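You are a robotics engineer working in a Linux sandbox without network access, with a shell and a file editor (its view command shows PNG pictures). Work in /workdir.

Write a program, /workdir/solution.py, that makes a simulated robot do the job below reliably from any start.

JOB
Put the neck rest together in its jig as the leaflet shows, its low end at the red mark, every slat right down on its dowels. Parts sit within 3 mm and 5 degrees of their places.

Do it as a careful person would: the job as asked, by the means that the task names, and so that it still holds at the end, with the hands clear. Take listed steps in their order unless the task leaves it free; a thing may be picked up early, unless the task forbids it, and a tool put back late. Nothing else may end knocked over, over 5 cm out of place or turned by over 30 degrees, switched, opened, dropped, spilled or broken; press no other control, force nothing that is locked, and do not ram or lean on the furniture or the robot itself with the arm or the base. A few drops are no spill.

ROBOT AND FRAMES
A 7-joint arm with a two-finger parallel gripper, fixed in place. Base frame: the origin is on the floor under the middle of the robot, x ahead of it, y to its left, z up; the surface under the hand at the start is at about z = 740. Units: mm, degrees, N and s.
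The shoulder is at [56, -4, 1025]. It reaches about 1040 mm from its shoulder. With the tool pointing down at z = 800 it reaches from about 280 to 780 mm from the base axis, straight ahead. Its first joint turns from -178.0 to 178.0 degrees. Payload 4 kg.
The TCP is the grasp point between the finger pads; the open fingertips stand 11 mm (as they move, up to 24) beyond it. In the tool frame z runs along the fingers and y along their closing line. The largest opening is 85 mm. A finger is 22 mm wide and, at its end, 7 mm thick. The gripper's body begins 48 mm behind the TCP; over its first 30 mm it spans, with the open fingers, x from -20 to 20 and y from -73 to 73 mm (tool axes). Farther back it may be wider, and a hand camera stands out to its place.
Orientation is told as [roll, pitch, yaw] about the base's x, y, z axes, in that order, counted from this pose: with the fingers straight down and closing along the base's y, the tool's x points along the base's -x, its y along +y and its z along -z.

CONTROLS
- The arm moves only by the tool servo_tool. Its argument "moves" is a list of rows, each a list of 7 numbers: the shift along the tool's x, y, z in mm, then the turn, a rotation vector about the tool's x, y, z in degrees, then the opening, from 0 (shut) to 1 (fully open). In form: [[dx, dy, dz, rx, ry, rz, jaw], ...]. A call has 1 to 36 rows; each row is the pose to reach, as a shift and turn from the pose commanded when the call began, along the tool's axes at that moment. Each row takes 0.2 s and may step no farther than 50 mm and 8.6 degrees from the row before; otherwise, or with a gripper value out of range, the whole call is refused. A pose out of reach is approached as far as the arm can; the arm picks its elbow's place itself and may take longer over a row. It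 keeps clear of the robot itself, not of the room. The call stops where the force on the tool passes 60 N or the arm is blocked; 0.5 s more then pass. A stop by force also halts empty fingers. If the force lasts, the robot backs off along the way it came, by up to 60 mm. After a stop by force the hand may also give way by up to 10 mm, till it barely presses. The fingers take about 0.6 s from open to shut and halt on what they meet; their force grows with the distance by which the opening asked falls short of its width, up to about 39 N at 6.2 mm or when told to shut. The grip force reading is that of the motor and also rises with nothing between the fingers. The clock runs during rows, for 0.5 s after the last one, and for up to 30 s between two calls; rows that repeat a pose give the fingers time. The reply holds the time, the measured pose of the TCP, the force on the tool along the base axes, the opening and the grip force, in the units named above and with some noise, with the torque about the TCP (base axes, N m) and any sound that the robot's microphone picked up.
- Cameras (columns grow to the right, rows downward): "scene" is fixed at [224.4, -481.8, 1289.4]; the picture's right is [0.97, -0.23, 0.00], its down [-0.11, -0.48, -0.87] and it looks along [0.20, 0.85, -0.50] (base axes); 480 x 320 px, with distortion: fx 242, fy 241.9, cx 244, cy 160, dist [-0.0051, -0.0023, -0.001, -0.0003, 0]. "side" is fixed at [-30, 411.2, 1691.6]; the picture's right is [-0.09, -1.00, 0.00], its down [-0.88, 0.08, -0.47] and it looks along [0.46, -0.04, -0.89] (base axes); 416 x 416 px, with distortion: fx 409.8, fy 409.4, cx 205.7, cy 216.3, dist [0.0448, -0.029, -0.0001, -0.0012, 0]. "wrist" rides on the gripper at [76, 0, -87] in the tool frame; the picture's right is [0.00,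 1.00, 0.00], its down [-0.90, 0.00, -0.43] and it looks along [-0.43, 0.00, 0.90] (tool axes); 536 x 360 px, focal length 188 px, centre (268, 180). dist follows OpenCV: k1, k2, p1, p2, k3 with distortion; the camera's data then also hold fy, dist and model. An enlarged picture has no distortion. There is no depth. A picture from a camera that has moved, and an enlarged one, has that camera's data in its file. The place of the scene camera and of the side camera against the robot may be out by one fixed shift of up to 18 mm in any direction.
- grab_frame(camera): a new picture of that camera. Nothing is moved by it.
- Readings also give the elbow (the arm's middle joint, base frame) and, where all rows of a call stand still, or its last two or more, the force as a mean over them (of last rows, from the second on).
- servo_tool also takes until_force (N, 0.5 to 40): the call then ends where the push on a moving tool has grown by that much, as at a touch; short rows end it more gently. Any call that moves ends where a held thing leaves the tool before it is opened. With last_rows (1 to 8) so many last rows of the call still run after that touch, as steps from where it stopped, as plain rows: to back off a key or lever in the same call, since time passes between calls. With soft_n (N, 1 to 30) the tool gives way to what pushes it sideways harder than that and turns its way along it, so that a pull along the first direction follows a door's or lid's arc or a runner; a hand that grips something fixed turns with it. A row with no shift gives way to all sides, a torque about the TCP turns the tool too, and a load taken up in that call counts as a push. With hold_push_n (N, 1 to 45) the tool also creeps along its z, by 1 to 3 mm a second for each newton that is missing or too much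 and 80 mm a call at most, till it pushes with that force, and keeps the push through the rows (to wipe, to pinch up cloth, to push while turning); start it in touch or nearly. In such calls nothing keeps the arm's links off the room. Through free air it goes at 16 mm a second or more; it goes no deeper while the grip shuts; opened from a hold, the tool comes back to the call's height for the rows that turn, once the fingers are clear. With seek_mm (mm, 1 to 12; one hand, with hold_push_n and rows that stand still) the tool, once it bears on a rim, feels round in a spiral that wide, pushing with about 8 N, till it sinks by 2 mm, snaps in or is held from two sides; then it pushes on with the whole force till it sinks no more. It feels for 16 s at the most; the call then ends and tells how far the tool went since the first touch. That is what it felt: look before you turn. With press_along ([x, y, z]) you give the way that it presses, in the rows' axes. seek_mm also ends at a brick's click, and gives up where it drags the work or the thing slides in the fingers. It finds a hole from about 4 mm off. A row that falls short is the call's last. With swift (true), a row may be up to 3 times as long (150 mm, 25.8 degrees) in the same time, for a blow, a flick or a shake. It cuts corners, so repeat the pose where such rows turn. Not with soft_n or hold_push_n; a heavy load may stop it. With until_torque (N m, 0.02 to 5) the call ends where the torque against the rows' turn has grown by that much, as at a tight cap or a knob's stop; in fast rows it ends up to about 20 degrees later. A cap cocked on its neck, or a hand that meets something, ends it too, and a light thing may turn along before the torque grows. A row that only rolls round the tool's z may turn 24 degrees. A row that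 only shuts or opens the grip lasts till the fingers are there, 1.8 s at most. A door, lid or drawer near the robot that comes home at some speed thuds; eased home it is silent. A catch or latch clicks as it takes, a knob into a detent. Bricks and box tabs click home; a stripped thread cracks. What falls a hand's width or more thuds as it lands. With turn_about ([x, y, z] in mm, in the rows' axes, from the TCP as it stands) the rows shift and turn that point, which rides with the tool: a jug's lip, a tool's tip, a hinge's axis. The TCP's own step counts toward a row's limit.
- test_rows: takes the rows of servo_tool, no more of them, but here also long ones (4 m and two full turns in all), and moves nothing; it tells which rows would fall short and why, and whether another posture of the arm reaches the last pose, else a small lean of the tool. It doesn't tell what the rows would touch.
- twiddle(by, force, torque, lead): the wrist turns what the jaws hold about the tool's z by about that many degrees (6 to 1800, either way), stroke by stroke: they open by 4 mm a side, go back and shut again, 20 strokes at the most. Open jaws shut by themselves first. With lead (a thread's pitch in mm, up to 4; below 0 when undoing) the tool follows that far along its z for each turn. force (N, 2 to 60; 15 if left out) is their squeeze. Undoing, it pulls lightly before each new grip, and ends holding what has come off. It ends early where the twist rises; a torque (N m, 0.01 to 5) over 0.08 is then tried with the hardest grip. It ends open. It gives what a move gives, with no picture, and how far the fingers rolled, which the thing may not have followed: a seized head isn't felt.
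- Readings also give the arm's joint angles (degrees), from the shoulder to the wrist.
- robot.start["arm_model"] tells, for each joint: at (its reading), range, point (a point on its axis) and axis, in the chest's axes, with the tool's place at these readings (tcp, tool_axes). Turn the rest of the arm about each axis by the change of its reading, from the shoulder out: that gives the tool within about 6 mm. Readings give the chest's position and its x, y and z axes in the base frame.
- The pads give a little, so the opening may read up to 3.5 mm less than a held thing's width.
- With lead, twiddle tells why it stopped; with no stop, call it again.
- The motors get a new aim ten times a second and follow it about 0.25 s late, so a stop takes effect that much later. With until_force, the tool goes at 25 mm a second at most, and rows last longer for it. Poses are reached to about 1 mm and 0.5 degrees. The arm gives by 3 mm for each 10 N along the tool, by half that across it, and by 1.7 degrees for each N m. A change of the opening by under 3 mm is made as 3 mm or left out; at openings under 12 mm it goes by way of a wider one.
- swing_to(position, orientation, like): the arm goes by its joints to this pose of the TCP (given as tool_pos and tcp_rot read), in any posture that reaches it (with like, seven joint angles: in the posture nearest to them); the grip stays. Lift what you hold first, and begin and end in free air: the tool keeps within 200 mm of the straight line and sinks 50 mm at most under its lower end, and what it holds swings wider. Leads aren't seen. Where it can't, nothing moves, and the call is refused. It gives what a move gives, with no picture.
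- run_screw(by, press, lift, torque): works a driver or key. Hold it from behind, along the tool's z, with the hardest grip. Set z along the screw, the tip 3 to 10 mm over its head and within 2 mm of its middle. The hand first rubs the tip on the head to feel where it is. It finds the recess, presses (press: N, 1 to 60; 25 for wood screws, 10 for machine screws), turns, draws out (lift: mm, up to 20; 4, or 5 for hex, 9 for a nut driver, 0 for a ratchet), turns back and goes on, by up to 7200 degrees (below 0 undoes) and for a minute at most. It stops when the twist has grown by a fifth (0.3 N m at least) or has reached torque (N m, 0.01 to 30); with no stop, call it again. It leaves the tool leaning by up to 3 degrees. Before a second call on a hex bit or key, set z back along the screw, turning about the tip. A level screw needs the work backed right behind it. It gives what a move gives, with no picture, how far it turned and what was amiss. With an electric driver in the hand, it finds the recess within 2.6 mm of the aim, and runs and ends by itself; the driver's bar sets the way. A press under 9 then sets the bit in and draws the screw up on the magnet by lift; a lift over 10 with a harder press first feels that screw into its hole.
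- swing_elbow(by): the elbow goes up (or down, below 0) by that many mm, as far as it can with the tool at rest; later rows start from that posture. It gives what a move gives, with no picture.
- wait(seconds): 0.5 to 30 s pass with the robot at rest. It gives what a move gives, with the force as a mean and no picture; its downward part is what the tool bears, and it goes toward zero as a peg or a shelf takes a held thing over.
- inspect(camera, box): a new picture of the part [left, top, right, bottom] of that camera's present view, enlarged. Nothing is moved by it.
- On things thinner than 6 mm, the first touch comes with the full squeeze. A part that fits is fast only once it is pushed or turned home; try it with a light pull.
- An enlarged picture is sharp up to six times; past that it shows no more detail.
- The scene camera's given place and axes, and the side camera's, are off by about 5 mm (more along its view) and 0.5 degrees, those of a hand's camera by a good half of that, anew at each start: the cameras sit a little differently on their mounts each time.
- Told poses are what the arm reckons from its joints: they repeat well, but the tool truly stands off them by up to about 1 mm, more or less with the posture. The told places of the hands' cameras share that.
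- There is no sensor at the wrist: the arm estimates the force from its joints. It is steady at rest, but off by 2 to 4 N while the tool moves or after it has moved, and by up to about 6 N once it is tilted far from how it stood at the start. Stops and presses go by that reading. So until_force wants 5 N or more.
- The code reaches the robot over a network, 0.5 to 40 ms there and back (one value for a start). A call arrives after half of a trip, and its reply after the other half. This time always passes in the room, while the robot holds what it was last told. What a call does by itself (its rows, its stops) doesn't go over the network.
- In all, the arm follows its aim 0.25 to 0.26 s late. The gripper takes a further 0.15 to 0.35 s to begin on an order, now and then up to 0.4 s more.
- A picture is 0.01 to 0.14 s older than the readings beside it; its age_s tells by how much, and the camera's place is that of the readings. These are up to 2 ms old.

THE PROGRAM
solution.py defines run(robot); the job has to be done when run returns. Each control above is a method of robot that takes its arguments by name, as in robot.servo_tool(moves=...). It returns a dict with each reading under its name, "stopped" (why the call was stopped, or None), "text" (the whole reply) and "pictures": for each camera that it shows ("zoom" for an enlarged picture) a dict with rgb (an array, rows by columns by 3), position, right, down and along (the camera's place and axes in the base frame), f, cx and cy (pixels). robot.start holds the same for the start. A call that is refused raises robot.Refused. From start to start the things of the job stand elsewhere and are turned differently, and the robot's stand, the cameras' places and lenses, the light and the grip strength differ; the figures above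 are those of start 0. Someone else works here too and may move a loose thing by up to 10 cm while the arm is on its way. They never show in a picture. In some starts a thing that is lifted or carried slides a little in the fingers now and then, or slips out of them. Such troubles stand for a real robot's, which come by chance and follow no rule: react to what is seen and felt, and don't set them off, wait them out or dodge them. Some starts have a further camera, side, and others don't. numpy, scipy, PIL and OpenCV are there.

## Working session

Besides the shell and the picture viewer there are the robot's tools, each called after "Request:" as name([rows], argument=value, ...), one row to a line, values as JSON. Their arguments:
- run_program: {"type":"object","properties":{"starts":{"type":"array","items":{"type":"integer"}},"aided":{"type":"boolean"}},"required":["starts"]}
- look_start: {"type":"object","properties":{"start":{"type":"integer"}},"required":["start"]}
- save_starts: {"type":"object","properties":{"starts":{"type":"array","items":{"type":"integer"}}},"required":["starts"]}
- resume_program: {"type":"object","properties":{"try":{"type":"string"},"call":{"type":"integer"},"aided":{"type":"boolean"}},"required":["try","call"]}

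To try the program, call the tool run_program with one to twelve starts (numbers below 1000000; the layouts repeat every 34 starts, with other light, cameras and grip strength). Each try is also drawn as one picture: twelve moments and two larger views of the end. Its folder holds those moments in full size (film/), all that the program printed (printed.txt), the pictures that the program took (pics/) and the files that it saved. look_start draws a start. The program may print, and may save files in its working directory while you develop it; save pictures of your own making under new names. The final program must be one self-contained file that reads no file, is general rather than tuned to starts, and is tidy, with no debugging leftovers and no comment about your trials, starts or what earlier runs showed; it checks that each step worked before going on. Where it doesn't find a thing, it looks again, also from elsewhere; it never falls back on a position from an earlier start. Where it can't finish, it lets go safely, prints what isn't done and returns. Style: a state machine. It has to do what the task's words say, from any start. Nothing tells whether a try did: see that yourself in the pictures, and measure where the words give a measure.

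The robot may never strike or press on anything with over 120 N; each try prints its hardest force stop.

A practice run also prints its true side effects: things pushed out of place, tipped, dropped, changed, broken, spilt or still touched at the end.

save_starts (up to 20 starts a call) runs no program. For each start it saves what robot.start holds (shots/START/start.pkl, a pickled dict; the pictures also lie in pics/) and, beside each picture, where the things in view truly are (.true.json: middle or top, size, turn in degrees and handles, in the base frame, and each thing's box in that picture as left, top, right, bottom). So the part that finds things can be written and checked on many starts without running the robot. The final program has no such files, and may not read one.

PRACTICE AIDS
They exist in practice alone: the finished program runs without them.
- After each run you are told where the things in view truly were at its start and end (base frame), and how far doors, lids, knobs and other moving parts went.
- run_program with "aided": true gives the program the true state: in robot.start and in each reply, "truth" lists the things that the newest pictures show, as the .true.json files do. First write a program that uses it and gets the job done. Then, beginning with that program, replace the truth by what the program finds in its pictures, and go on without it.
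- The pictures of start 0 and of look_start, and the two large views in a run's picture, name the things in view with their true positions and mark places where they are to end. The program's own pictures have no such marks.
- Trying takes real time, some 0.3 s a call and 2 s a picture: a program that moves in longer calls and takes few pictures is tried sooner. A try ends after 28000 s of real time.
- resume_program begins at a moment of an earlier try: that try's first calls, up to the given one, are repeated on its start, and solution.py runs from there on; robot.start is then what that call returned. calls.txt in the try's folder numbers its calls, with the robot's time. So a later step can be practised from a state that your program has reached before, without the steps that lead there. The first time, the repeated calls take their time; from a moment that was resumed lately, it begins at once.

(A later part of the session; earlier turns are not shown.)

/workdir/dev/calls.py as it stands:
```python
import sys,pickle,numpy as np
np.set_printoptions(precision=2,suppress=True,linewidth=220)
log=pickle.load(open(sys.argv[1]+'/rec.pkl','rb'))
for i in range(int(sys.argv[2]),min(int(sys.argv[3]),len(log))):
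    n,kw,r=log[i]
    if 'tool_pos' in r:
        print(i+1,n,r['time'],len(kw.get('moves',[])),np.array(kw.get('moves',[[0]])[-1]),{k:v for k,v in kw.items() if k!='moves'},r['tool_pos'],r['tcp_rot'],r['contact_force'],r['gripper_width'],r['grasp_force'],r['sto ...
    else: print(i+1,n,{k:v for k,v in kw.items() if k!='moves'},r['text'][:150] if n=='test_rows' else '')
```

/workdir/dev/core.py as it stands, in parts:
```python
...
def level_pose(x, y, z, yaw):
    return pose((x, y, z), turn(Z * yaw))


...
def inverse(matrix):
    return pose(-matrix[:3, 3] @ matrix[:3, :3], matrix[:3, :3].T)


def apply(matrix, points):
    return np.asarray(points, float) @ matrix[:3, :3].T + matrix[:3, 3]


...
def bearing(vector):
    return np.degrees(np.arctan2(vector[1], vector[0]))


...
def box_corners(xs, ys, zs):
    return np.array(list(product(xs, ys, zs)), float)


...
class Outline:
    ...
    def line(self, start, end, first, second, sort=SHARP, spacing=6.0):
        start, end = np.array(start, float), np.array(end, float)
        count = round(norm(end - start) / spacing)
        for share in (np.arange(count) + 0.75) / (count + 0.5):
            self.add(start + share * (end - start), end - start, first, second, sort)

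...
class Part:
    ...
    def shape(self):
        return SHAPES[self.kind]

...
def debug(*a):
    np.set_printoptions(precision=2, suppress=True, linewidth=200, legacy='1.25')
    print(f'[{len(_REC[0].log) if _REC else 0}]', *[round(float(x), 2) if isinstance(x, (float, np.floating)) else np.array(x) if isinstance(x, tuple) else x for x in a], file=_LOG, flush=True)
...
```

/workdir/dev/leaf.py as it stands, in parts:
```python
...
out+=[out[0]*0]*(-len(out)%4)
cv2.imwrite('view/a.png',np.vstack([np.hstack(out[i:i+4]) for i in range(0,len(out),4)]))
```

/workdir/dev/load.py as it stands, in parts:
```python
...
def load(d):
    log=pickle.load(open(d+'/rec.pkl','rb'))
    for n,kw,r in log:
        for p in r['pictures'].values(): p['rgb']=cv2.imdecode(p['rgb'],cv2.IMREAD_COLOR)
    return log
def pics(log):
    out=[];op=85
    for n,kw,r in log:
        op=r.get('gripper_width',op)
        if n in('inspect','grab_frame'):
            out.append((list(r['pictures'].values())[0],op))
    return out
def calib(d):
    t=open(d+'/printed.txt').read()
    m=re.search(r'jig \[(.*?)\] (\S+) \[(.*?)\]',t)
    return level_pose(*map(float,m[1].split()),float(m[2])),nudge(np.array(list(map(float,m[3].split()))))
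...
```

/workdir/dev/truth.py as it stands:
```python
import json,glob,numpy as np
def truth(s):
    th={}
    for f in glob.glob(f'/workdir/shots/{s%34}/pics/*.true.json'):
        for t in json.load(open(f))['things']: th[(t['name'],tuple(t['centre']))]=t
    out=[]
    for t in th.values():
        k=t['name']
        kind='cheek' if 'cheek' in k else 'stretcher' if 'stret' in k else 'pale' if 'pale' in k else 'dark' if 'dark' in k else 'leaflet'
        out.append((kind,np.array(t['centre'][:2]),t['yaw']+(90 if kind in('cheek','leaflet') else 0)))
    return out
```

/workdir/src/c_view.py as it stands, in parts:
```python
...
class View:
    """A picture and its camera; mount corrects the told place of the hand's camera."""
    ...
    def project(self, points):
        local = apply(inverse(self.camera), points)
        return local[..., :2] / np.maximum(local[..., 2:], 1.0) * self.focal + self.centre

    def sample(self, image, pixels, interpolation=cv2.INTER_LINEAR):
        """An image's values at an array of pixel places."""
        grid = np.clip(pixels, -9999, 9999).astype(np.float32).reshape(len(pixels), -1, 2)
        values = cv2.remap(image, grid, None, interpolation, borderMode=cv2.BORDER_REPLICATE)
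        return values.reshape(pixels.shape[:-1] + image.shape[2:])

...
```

```bash
cd /workdir && python3 - <<'P'
import pickle,numpy as np
np.set_printoptions(precision=1,suppress=True,linewidth=200)
log=pickle.load(open('runs/016_start2/rec.pkl','rb'))
print(log[68][0],log[68][2]['text'])
print(np.array(log[68][1]['moves'])[:8])
print(log[0][2]['arm_model'])
P
python3 dev/calls.py runs/016_start2 1 69 j | grep servo | awk '{print $1, $(NF-6),$(NF-5),$(NF-4),$(NF-3),$(NF-2),$(NF-1),$NF}' | paste - - 
```

```text
servo_tool time: 120.5
tool_pos: [267.2, 402.2, 964.3]
tcp_rot: [0.0, 15.7, 152.2]
contact_force: [1.8, -2.4, 0.9]
moment: [0.45, 0.1, -0.07]
gripper_width: 30.1
grasp_force: 0.1
joint angles: [111.3, 35.6, 62.5, 93.0, -16.9, 67.2, -76.0]
elbow: [-23.0, 235.9, 1364.1]
out of reach, approached as far as the arm can: row 5 (row 5: the arm would meet the robot's body; short by 13.0 mm and 4.0 degrees)
joints allow a turn about the tool's z of: [0.0, 0.0]
chest position: [-0.1, 0.1, 1024.8]
chest axes: [[1.0, 0.0, 0.0], [0.0, 1.0, 0.0], [0.0, 0.0, 1.0]]
[[  -9.1   -2.9   -1.1    0.7    0.1   -2.6    0.4]
 [ -21.    -6.6   -2.4    1.6    0.2   -6.1    0.4]
 [ -35.2  -11.1   -4.1    2.8    0.3  -10.2    0.4]
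 [ -51.6  -16.3   -6.     4.1    0.4  -14.9    0.4]
 [ -69.6  -22.    -8.1    5.5    0.6  -20.1    0.4]
 [ -89.1  -28.2  -10.4    7.1    0.8  -25.7    0.4]
 [-109.6  -34.7  -12.8    8.8    0.9  -31.6    0.4]
 [-130.7  -41.3  -15.3   10.5    1.1  -37.7    0.4]]
{'at': [82.33, 21.6, -3.72, 87.66, 1.45, 70.78, 93.74], 'range': [[-175.0, 175.0], [-126.0, 126.0], [-175.0, 175.0], [2.0, 145.0], [-175.0, 175.0], [-117.0, 117.0], [-175.0, 175.0]], 'point': [[60.0, 0.0, -128.4], [65.3, -0.7, 0.0], [82.0, 75.2, 195.6], [86.0, 152.4, 391.4], [92.4, 349.3, 322.9], [98.8, 449.1, 288.1], [98.6, 449.1, 120.6]], 'axis': [[0.0, 0.0, 1.0], [-0.991, 0.1335, 0.0], [-0.0492, -0.3648, -0.9298], [-0.997, 0.0735, 0.0239], [-0.0616, -0.9423, 0.3291], [-0.9979, 0.0652, 0.0], [0.0, -0.0001, 1.0]], 'slides': [False, False, False, False, False, False, False], 'tcp': [98.6, 449.1, -21.4], 'tool_axes': [[-1.0, -0.0001, 0.0], [-0.0001, 1.0, 0.0001], [0.0, 0.0001, -1.0]]}
2 [94.7, 21.4, 14.1, 88.4, -5.6, 70.7, 5.6]	3 [65.9, 7.2, 29.1, 115.4, -7.8, 44.0, 13.3]
5 [60.4, 8.9, 19.0, 137.6, -23.6, 9.6, 25.1]	7 [94.8, 38.4, 45.3, 85.9, -7.1, 67.4, -93.3]
9 [63.7, 30.5, 32.3, 87.0, -21.2, 70.4, -51.9]	11 [53.3, 35.5, 16.3, 75.6, -8.7, 80.4, 7.7]
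13 [45.8, 28.3, 1.2, 86.6, 4.4, 66.5, 68.5]	15 [13.9, 34.3, -10.0, 83.7, -14.3, 69.1, 113.1]
17 [57.1, 20.9, 17.0, 117.0, -11.7, 33.6, 12.8]	19 [47.3, 34.9, 5.2, 117.5, -20.1, 10.2, 20.2]
20 [45.8, 37.5, 3.1, 118.0, -20.3, 7.0, 20.7]	21 [48.1, 33.4, 6.2, 117.2, -19.4, 12.1, 19.4]
22 [98.0, 33.4, 3.2, 44.6, 9.8, 92.5, -49.4]	24 [85.7, 15.0, 3.4, 72.8, 8.3, 80.4, -38.1]
26 [28.5, 17.4, 34.6, 71.9, -21.1, 83.8, 49.4]	28 [4.8, 36.6, 34.5, 41.8, -34.0, 98.6, 60.4]
30 [85.0, 29.0, 26.0, 102.1, -14.6, 34.7, -2.5]	32 [79.1, 38.7, 17.7, 107.5, -19.6, 18.4, 1.5]
34 [77.2, 42.1, 14.9, 108.3, -20.6, 13.8, 2.2]	35 [78.2, 42.3, 16.1, 107.9, -20.5, 14.7, 1.5]
37 [83.1, 59.9, 57.7, 81.4, -34.0, 60.6, -71.3]	39 [82.7, 61.2, 57.0, 81.2, -34.4, 60.2, -71.8]
40 [83.1, 61.1, 57.2, 81.8, -34.5, 59.3, -72.0]	41 [82.6, 62.0, 56.2, 82.0, -35.1, 58.2, -71.7]
43 [82.6, 62.2, 56.1, 82.1, -35.2, 58.0, -71.7]	44 [83.1, 59.1, 57.7, 80.9, -32.8, 61.5, -72.2]
45 [83.1, 59.1, 57.7, 80.9, -32.8, 61.5, -72.2]	46 [82.8, 60.1, 56.7, 81.5, -33.4, 59.9, -72.2]
47 [83.1, 57.6, 57.9, 80.3, -31.4, 62.9, -72.6]	48 [87.6, 49.3, 61.4, 65.2, -27.0, 84.1, -81.0]
50 [94.6, 28.7, 27.7, 102.9, -9.0, 35.3, -20.4]	52 [90.8, 39.2, 22.6, 108.1, -14.7, 19.9, -16.9]
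54 [89.8, 42.4, 20.6, 109.2, -16.0, 15.0, -17.1]	55 [89.5, 42.3, 20.3, 109.3, -15.8, 14.8, -16.7]
57 [94.5, 47.6, 57.0, 111.0, -29.6, 43.5, -70.8]	59 [93.5, 48.8, 55.3, 111.5, -30.8, 41.5, -70.0]
60 [92.6, 50.0, 53.8, 111.8, -32.0, 39.8, -69.6]	62 [92.6, 50.0, 53.8, 111.8, -32.0, 39.9, -69.6]
63 [94.8, 46.6, 57.5, 110.7, -28.4, 44.3, -71.1]	64 [94.8, 46.6, 57.5, 110.7, -28.4, 44.3, -71.1]
65 [93.8, 47.9, 55.7, 111.3, -29.7, 42.2, -70.6]	66 [95.7, 45.1, 58.8, 110.0, -26.6, 46.2, -72.0]
67 [108.8, 34.8, 68.6, 95.8, -18.1, 70.4, -83.2]	69 [111.3, 35.6, 62.5, 93.0, -16.9, 67.2, -76.0]
```

View /workdir/runs/016_start2/film.png

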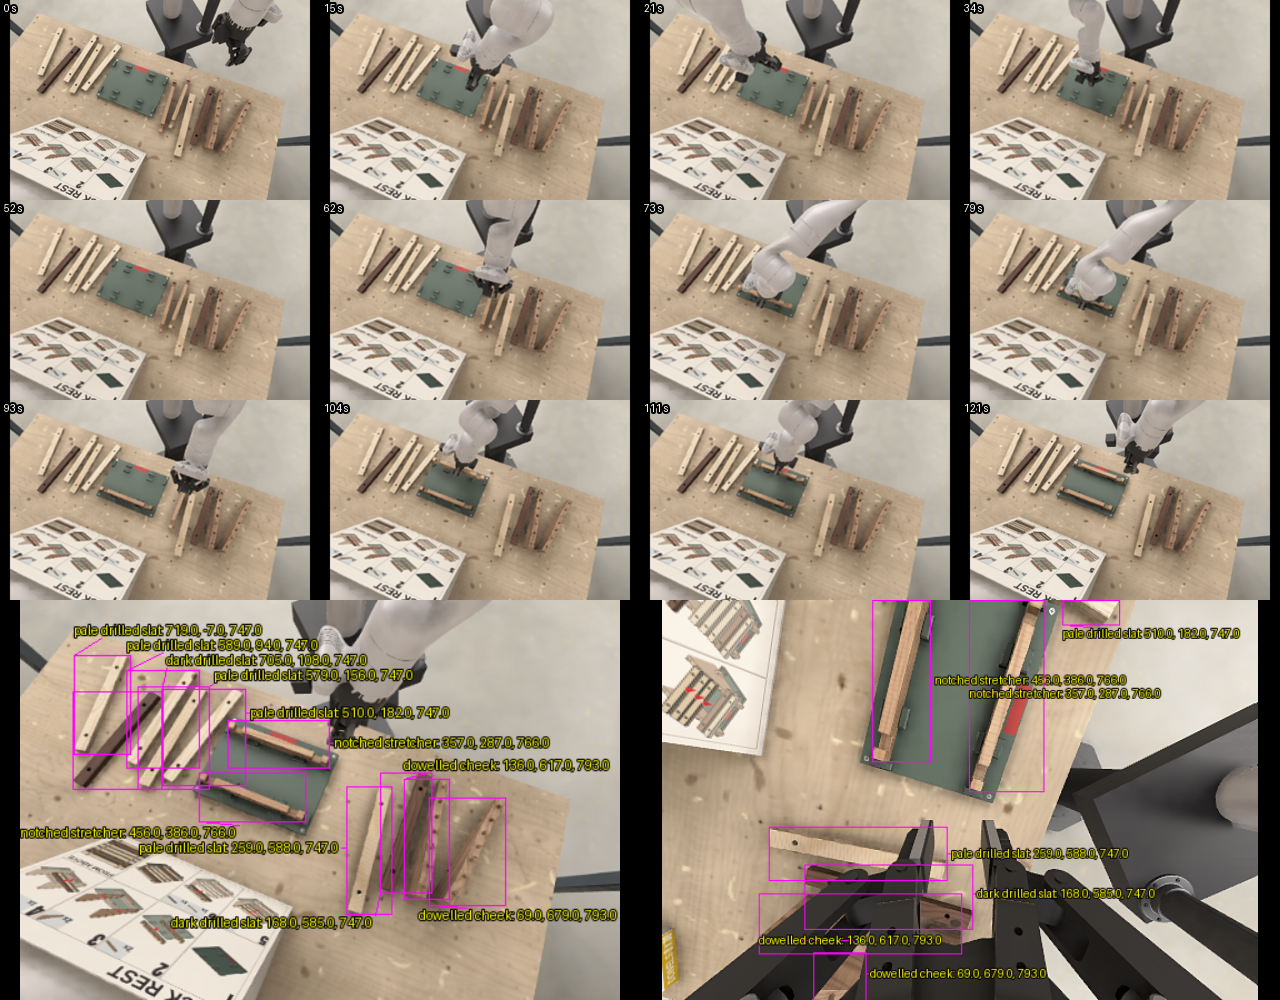

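```bash
cd /workdir && python3 - <<'P'
import re,numpy as np
np.set_printoptions(precision=1,suppress=True,linewidth=200)
for s in (2,3,4,5,7,10,12,14):
    L=open(f'runs/016_start{s}/debug.txt').read().split('\n')
    print('==',s); row=[]
    for i,l in enumerate(L):
        if '== step' in l:
            if row: print(*row)
            row=[l.split()[3],l.split()[4][:4]]
        if 'truth' in l and 'HELD' in L[i-1]:
            v=np.array(list(map(float,re.search(r'in part \[(.*?)\]',l)[1].split())))
            row.append(f'| {v[0]:4.1f} {v[1]:4.1f} {v[2]:4.1f} t{l.split()[-1]}')
        if 'pressed' in l: row.append('press '+l.split()[-1])
    print(*row)
P
```

```text
== 2
0 stre |  0.3 -0.5  0.2 t0 |  0.0 -0.9 -0.1 t0 | -0.4 -0.5  0.1 t0 press -0.1
1 stre |  0.2 -0.4  0.1 t0 |  0.0 -0.7  0.0 t0 |  0.0 -0.5  0.0 t0 press -0.12
2 chee
== 3
0 stre |  1.1  0.4  0.3 t0
0 stre |  1.2 -0.8  0.3 t0 |  1.3  0.2 -1.7 t0 |  1.3 -0.1 -2.3 t0
0 stre
0 stre
0 stre
0 stre
== 4
0 stre |  0.2  0.6  0.3 t0 |  0.7  0.1 -0.2 t0 |  0.1  0.4  0.2 t0 press -0.33
1 stre | -0.1 -0.4  0.2 t0 |  0.8 -0.2  0.7 t0 |  0.5 -0.3  0.2 t0 press -0.22
2 chee | -0.0  0.5  0.3 t0 |  0.1  0.1  0.7 t0 | -0.0 -0.4  0.2 t0
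3 chee |  0.2 -0.5  0.1 t0 | -0.4  0.2  0.0 t0 | -0.7 -0.1  0.5 t0
4 pale |  0.7 -0.3  0.3 t0 | -0.1  0.1 -0.0 t4 |  0.0 -0.8  0.2 t4 press 0.21
5 dark | -0.3 -0.6  0.7 t0 | -0.2  0.1 -4.6 t10 |  0.0 -0.7 -4.4 t10 press 0.55
6 pale |  0.1  0.2  0.4 t0 |  0.1  0.4  0.4 t16 | -0.2 -0.5  0.8 t16 press 0.74
7 pale |  0.6 -0.1  0.6 t0 |  0.3 -0.5 -0.0 t22 | -0.1 -0.0  0.6 t22 press 0.6
8 pale |  0.1 -0.3  0.7 t0 |  0.2  0.4  0.6 t22 |  0.4  0.4 -0.2 t22 press 0.33
9 dark |  0.2  0.2  0.9 t0 |  0.4 -0.2 -5.8 t11 | -1.1  0.4 -2.3 t12 press 0.48
10 pale | -0.4  0.3  0.7 t0
10 pale | -0.2  0.2  0.6 t0 |  0.0  0.2  0.2 t0 |  0.5 -0.3 -0.0 t0 press 0.42
== 5
0 stre | -0.9  0.2  0.5 t0 | -0.2  0.8  0.6 t0 | -0.5 -0.1  0.8 t0 press -0.14
1 stre | -0.3 -0.2  0.5 t0 |  0.7 -0.4  0.5 t0 |  0.1 -0.1  0.5 t2 press -0.33
2 chee |  0.1 -0.2  0.4 t0 | -0.2 -0.7  0.8 t0 |  0.2 -0.7  0.5 t0
3 chee |  0.2 -0.0  0.6 t0 | -0.7 -0.8  0.7 t0 | -0.6 -0.0  0.6 t0
4 pale |  0.6  0.2  1.4 t0 | -0.1  0.4  1.0 t4 | -0.4 -0.1  0.9 t4 press 0.17
5 dark | -0.3 -0.2  1.4 t0 |  0.4  0.4  1.1 t10 | -0.0  0.1  1.3 t10 press 0.35
6 pale | -0.2 -0.5  0.2 t0 |  0.1 -0.8  1.0 t16 | -0.4 -0.1  0.9 t16 press 0.68
7 pale |  0.1 -0.4  1.0 t0 | -0.4 -0.1  0.1 t22 |  0.0 -0.3  0.2 t22 press 0.76
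8 pale |  0.1 -0.7  1.1 t0 |  0.2  0.2  0.6 t22 |  0.2 -0.6  0.4 t22 press 0.09
9 dark |  0.2  0.3  0.9 t0 |  0.1 -0.1  1.0 t12 |  0.2 -0.6  0.8 t12 press 0.65
10 pale |  1.3 -0.4  1.0 t0 |  1.2 -0.1  0.9 t0 |  1.2  0.0  0.6 t0 press 0.78
== 7
0 stre | -1.2 -0.1  0.3 t0
0 stre
0 stre | -1.3 -0.3  0.5 t0 | -0.9 -1.1 -0.1 t0 |  0.4 -0.5 15.4 t7 press 4.82
== 10
0 stre |  4.1 -0.5  0.9 t0 |  1.8  1.2  0.2 t0 |  1.7  0.8  0.6 t2 |  1.8  1.0  0.8 t2
== 12
0 stre |  0.5 -0.5  0.6 t0 |  1.2 -0.2  1.0 t0 |  0.4 -0.7  0.3 t0 press -0.12
1 stre |  0.4 -0.4  0.5 t0 |  0.6 -0.8  0.7 t0 |  0.3 -0.4  0.5 t0 press -0.2
2 chee |  0.5 -0.7  0.3 t1 |  0.4 -1.5 -0.1 t1 |  0.2 -1.3  0.4 t0
3 chee | -0.1 -0.3  0.8 t0 | -0.1 -0.1  0.4 t0 |  0.5 -0.9  1.2 t0
4 pale |  0.3 -0.9  1.0 t0 | -0.2 -0.4  0.5 t5 |  0.3 -0.3  0.4 t4 press 0.28
5 dark |  0.6 -0.1  0.8 t0 |  0.3 -0.4  0.7 t10 |  0.5 -0.7  0.1 t10 press 0.72
6 pale |  0.7 -0.9  0.8 t0 |  0.3  0.3  0.6 t16 |  0.4 -0.7  0.5 t16 press 0.57
7 pale |  0.0 -0.7  1.0 t0 |  0.1 -0.6  0.0 t22 |  0.4 -0.6  0.2 t22 press 0.79
8 pale |  0.5 -1.3  1.0 t0 | -0.1 -0.1  0.3 t22 | -0.3 -0.2  0.4 t22 press 0.12
9 dark |  0.0 -1.2  1.0 t0 |  0.6 -0.3  1.0 t12 |  0.6 -0.8  0.4 t12 press 0.1
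10 pale
10 pale |  0.2 -1.2  1.1 t0 |  0.2 -0.4  1.1 t0 |  0.7  0.2  0.5 t0
== 14
0 stre |  0.6 -0.5  0.4 t0 | -0.1 -0.4  0.5 t0 |  0.1 -0.6  0.5 t0 press -0.15
1 stre |  0.6 -0.9  0.7 t0 |  0.8  0.1  0.6 t0 |  0.6 -0.4  0.6 t0 press -0.02
2 chee | -0.3  0.1  0.6 t0 | -0.3 -0.5  0.8 t0 |  0.4 -0.3  0.8 t0
3 chee | -0.2 -0.1  0.6 t0 | -0.3 -0.9  0.8 t0 | -0.5 -0.0  0.8 t0
4 pale |  0.3 -0.1  1.2 t0 |  0.2 -0.3  0.2 t4 | -0.3 -0.1 -0.1 t4 press 0.0
5 dark |  0.3  0.4  1.1 t0 | -0.4  0.5  0.7 t10 | -0.6  0.6  0.4 t10 press 0.63
6 pale | -0.1 -0.1  0.8 t0 |  0.5  0.4  0.6 t16 |  0.6 -0.2  1.0 t16 press 0.7
7 pale
7 pale | -0.0  0.3  1.1 t0 | -0.5  0.1  0.4 t22 | -0.0  0.4  0.2 t22 press 0.8
8 pale | -0.2  0.7  0.8 t0 | -0.4  0.6 -0.1 t22 |  0.4 -0.0 -0.0 t22 press 0.69
9 dark |  0.0 -0.8  1.0 t0 |  0.1 -0.3  0.4 t12 |  0.2  0.2  0.5 t12 press 0.42
10 pale | -0.1 -0.3  1.0 t0 | -0.1 -0.4  0.0 t0 | -0.2  0.2  0.7 t0 press 0.63
```

```bash
cd /workdir && cat > dev/pp.py <<'P'
from load import *
out=[]
for a in sys.argv[1:]:
    d,idx=a.split(':'); log=load('runs/'+d)
    for i in map(int,idx.split(',')):
        r=log[i-1][2]
        im=list(r['pictures'].values())[0]['rgb'][...,::-1].copy(); im=cv2.resize(im,(536,360))
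        cv2.putText(im,f'{d}:{i}',(5,15),0,0.5,(255,0,0),1); out.append(im)
out+=[out[0]*0]*(-len(out)%3)
cv2.imwrite('view/a.png',np.vstack([np.hstack(out[i:i+3]) for i in range(0,len(out),3)]))
P
python3 dev/calls.py runs/016_start3 39 47 | cut -c1-60;python3 dev/calls.py runs/016_start7 55 64 | cut -c1-60; python3 dev/pp.py 016_start3:43,45,47 016_start7:59,61,63
```

```text
40 grab_frame {'camera': 'wrist'} 
41 servo_tool 74.4 4 [ 18.54   0.3  -57.06   0.     0.     0
42 servo_tool 76.7 9 [ -23.49   44.51 -195.35    7.5    -2.8
43 inspect {'camera': 'wrist', 'box': [107, 0, 428, 216]} 
44 servo_tool 81.3 14 [  -1.83 -114.44   21.31  -17.1     9.
45 inspect {'camera': 'wrist', 'box': [107, 0, 429, 216]} 
46 servo_tool 86.4 21 [158.56 148.7   73.74  41.96  -0.01 -9
47 inspect {'camera': 'wrist', 'box': [106, 0, 428, 216]} 
56 grab_frame {'camera': 'wrist'} 
57 servo_tool 114.3 4 [ 18.74   0.4  -57.     0.     0.     
58 servo_tool 118.2 17 [  37.51  -94.19 -175.74  -21.01   -2
59 inspect {'camera': 'wrist', 'box': [108, 0, 430, 216]} 
60 servo_tool 121.6 14 [  -1.46 -114.79   22.26  -17.42    9
61 inspect {'camera': 'wrist', 'box': [107, 0, 428, 216]} 
62 servo_tool 126.5 18 [155.   142.4   71.81  41.1    0.07 -
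63 servo_tool 127.9 4 [-4.35  4.46 -1.95  1.04  0.2  -2.67  
64 inspect {'camera': 'wrist', 'box': [105, 0, 427, 216]} Traceback (most recent call last):
  File "/workdir/dev/pp.py", line 7, in <module>
    im=list(r['pictures'].values())[0]['rgb'][...,::-1].copy(); im=cv2.resize(im,(536,360))
       ~~~~~~~~~~~~~~~~~~~~~~~~~~~~^^^
IndexError: list index out of range
```

View /workdir/view/a.png

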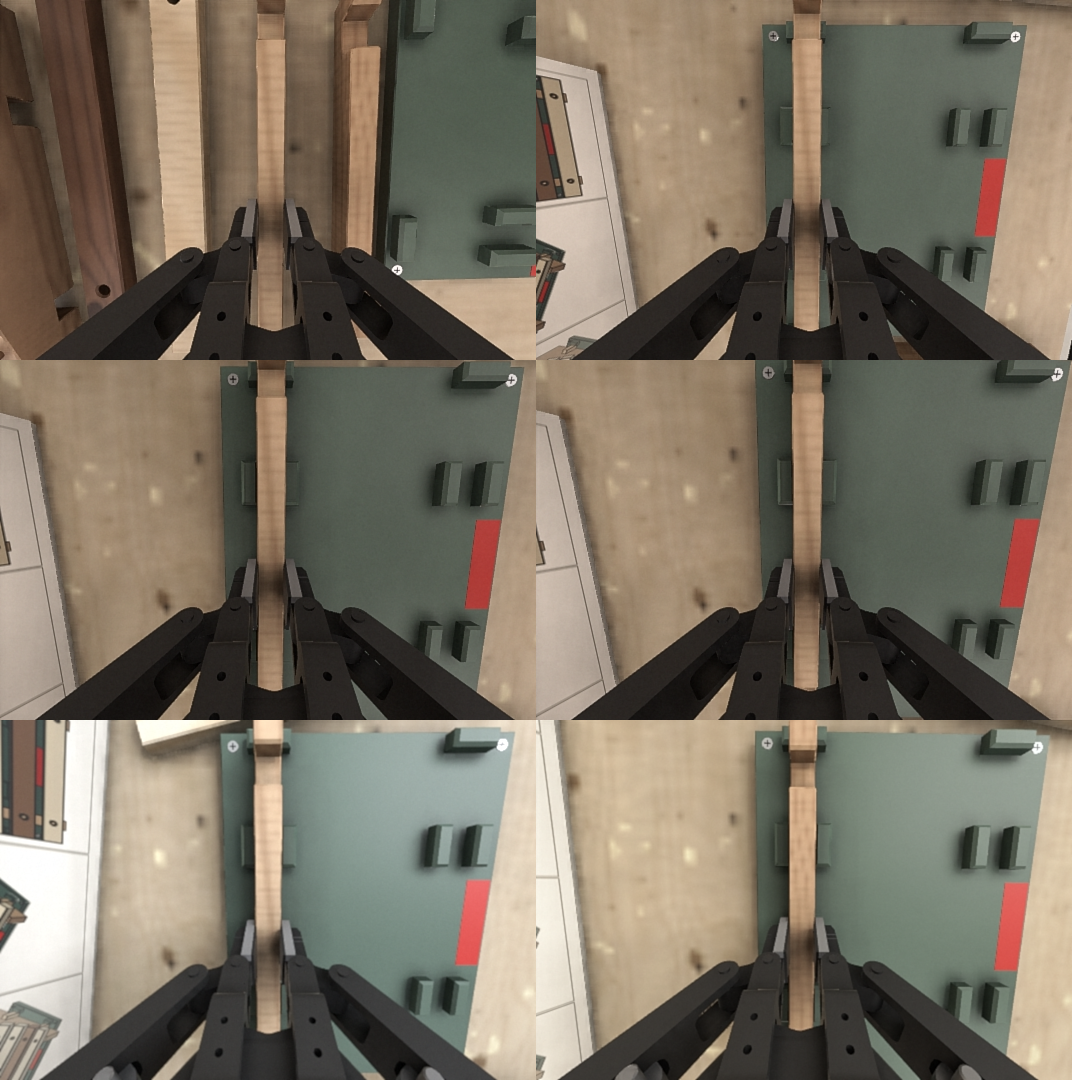

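```bash
cd /workdir && python3 dev/pp.py 016_start3:43,45,47 016_start7:59,61,64 && echo ok
```

```text
ok
```

View /workdir/view/a.png

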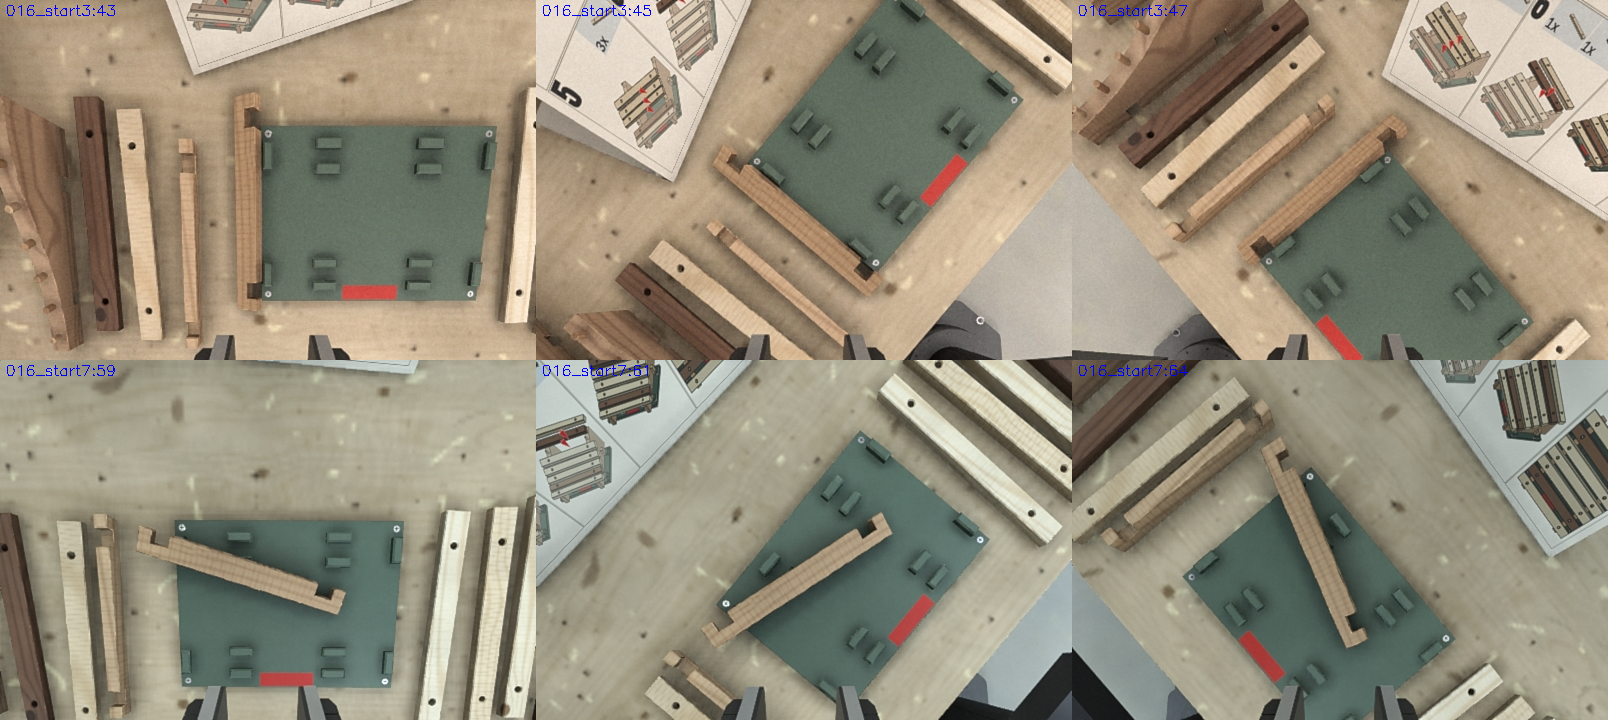

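```bash
cd /workdir && python3 - <<'P'
t=open('dev/load.py').read()
t=t.replace("t=open(d+'/printed.txt').read()","t=open(d+'/debug.txt').read() if glob.glob(d+'/debug.txt') else open(d+'/printed.txt').read()")
open('dev/load.py','w').write(t)
P
cat > dev/t3.py <<'P'
from load import *
import json
d='runs/016_start3'; log=load(d); jig,m=calib(d); P=pics(log)
out=[]
for k in (7,4):
    v=View(P[k][0],m,P[k][1])
    g=np.stack(np.meshgrid(np.arange(150,-150,-0.4),np.arange(115,-115,-0.4)),-1)
    G=np.dstack([g[...,1],g[...,0],np.full(g.shape[:2],10.)])
    im=np.clip((v.sample(v.levels,v.project(apply(jig,G)),cv2.INTER_CUBIC)-20)*1.6,0,255).astype(np.uint8)[...,::-1].copy()
    for x in range(-100,101,10): cv2.line(im,(0,int((115-x)/.4)),(12 if x%50 else 750,int((115-x)/.4)),(0,255,255),1)
    for y in range(-140,141,10): cv2.line(im,(int((150-y)/.4),0),(int((150-y)/.4),12 if y%50 else 575),(0,255,255),1)
    out.append(im)
cv2.imwrite('view/a.png',np.hstack(out))
for d in sorted(glob.glob('runs/016*')):
    log=load(d); jig,m=calib(d)
    for n,kw,r in log:
        T=[t for t in (r.get('truth') or []) if 'leaf' in t['name']]
        if T:
            t=T[0]; c=apply(inverse(jig),t['centre']); yaw=t['yaw']-bearing(jig[:3,0])
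            print(d,c,t['size'],yaw,apply(level_pose(*c,yaw),box_corners((-t['size'][0]/2,t['size'][0]/2),(-t['size'][1]/2,t['size'][1]/2),(0,)))[:,:2].round().tolist()); break
P
python3 dev/t3.py
```

```text
runs/016_start10 [321.67  28.08 121.78] [420.0, 193.0, 265.0] -99.8 [[262.0, 251.0], [453.0, 219.0], [191.0, -162.0], [381.0, -195.0]]
runs/016_start12 [ 357.06 -105.13  121.39] [420.0, 193.0, 265.0] -99.93 [[298.0, 118.0], [488.0, 85.0], [226.0, -295.0], [416.0, -329.0]]
runs/016_start14 [351.14  -5.46 121.4 ] [420.0, 193.0, 265.0] -90.88 [[258.0, 206.0], [451.0, 203.0], [251.0, -214.0], [444.0, -217.0]]
runs/016_start2 [348.22 -34.25 121.31] [420.0, 193.0, 265.0] -89.88 [[251.0, 176.0], [444.0, 176.0], [252.0, -244.0], [445.0, -244.0]]
runs/016_start3 [314.86  44.58 121.19] [420.0, 193.0, 265.0] -72.95 [[161.0, 217.0], [346.0, 274.0], [284.0, -184.0], [469.0, -128.0]]
runs/016_start4 [327.16   5.68 121.19] [420.0, 193.0, 265.0] -92.00999999999999 [[238.0, 219.0], [431.0, 212.0], [223.0, -201.0], [416.0, -208.0]]
runs/016_start5 [337.4  105.46 121.47] [420.0, 193.0, 265.0] -87.97 [[234.0, 312.0], [426.0, 319.0], [248.0, -108.0], [441.0, -101.0]]
runs/016_start7 [377.92  60.26 121.3 ] [420.0, 193.0, 265.0] -94.14 [[297.0, 277.0], [489.0, 263.0], [267.0, -142.0], [459.0, -156.0]]
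```

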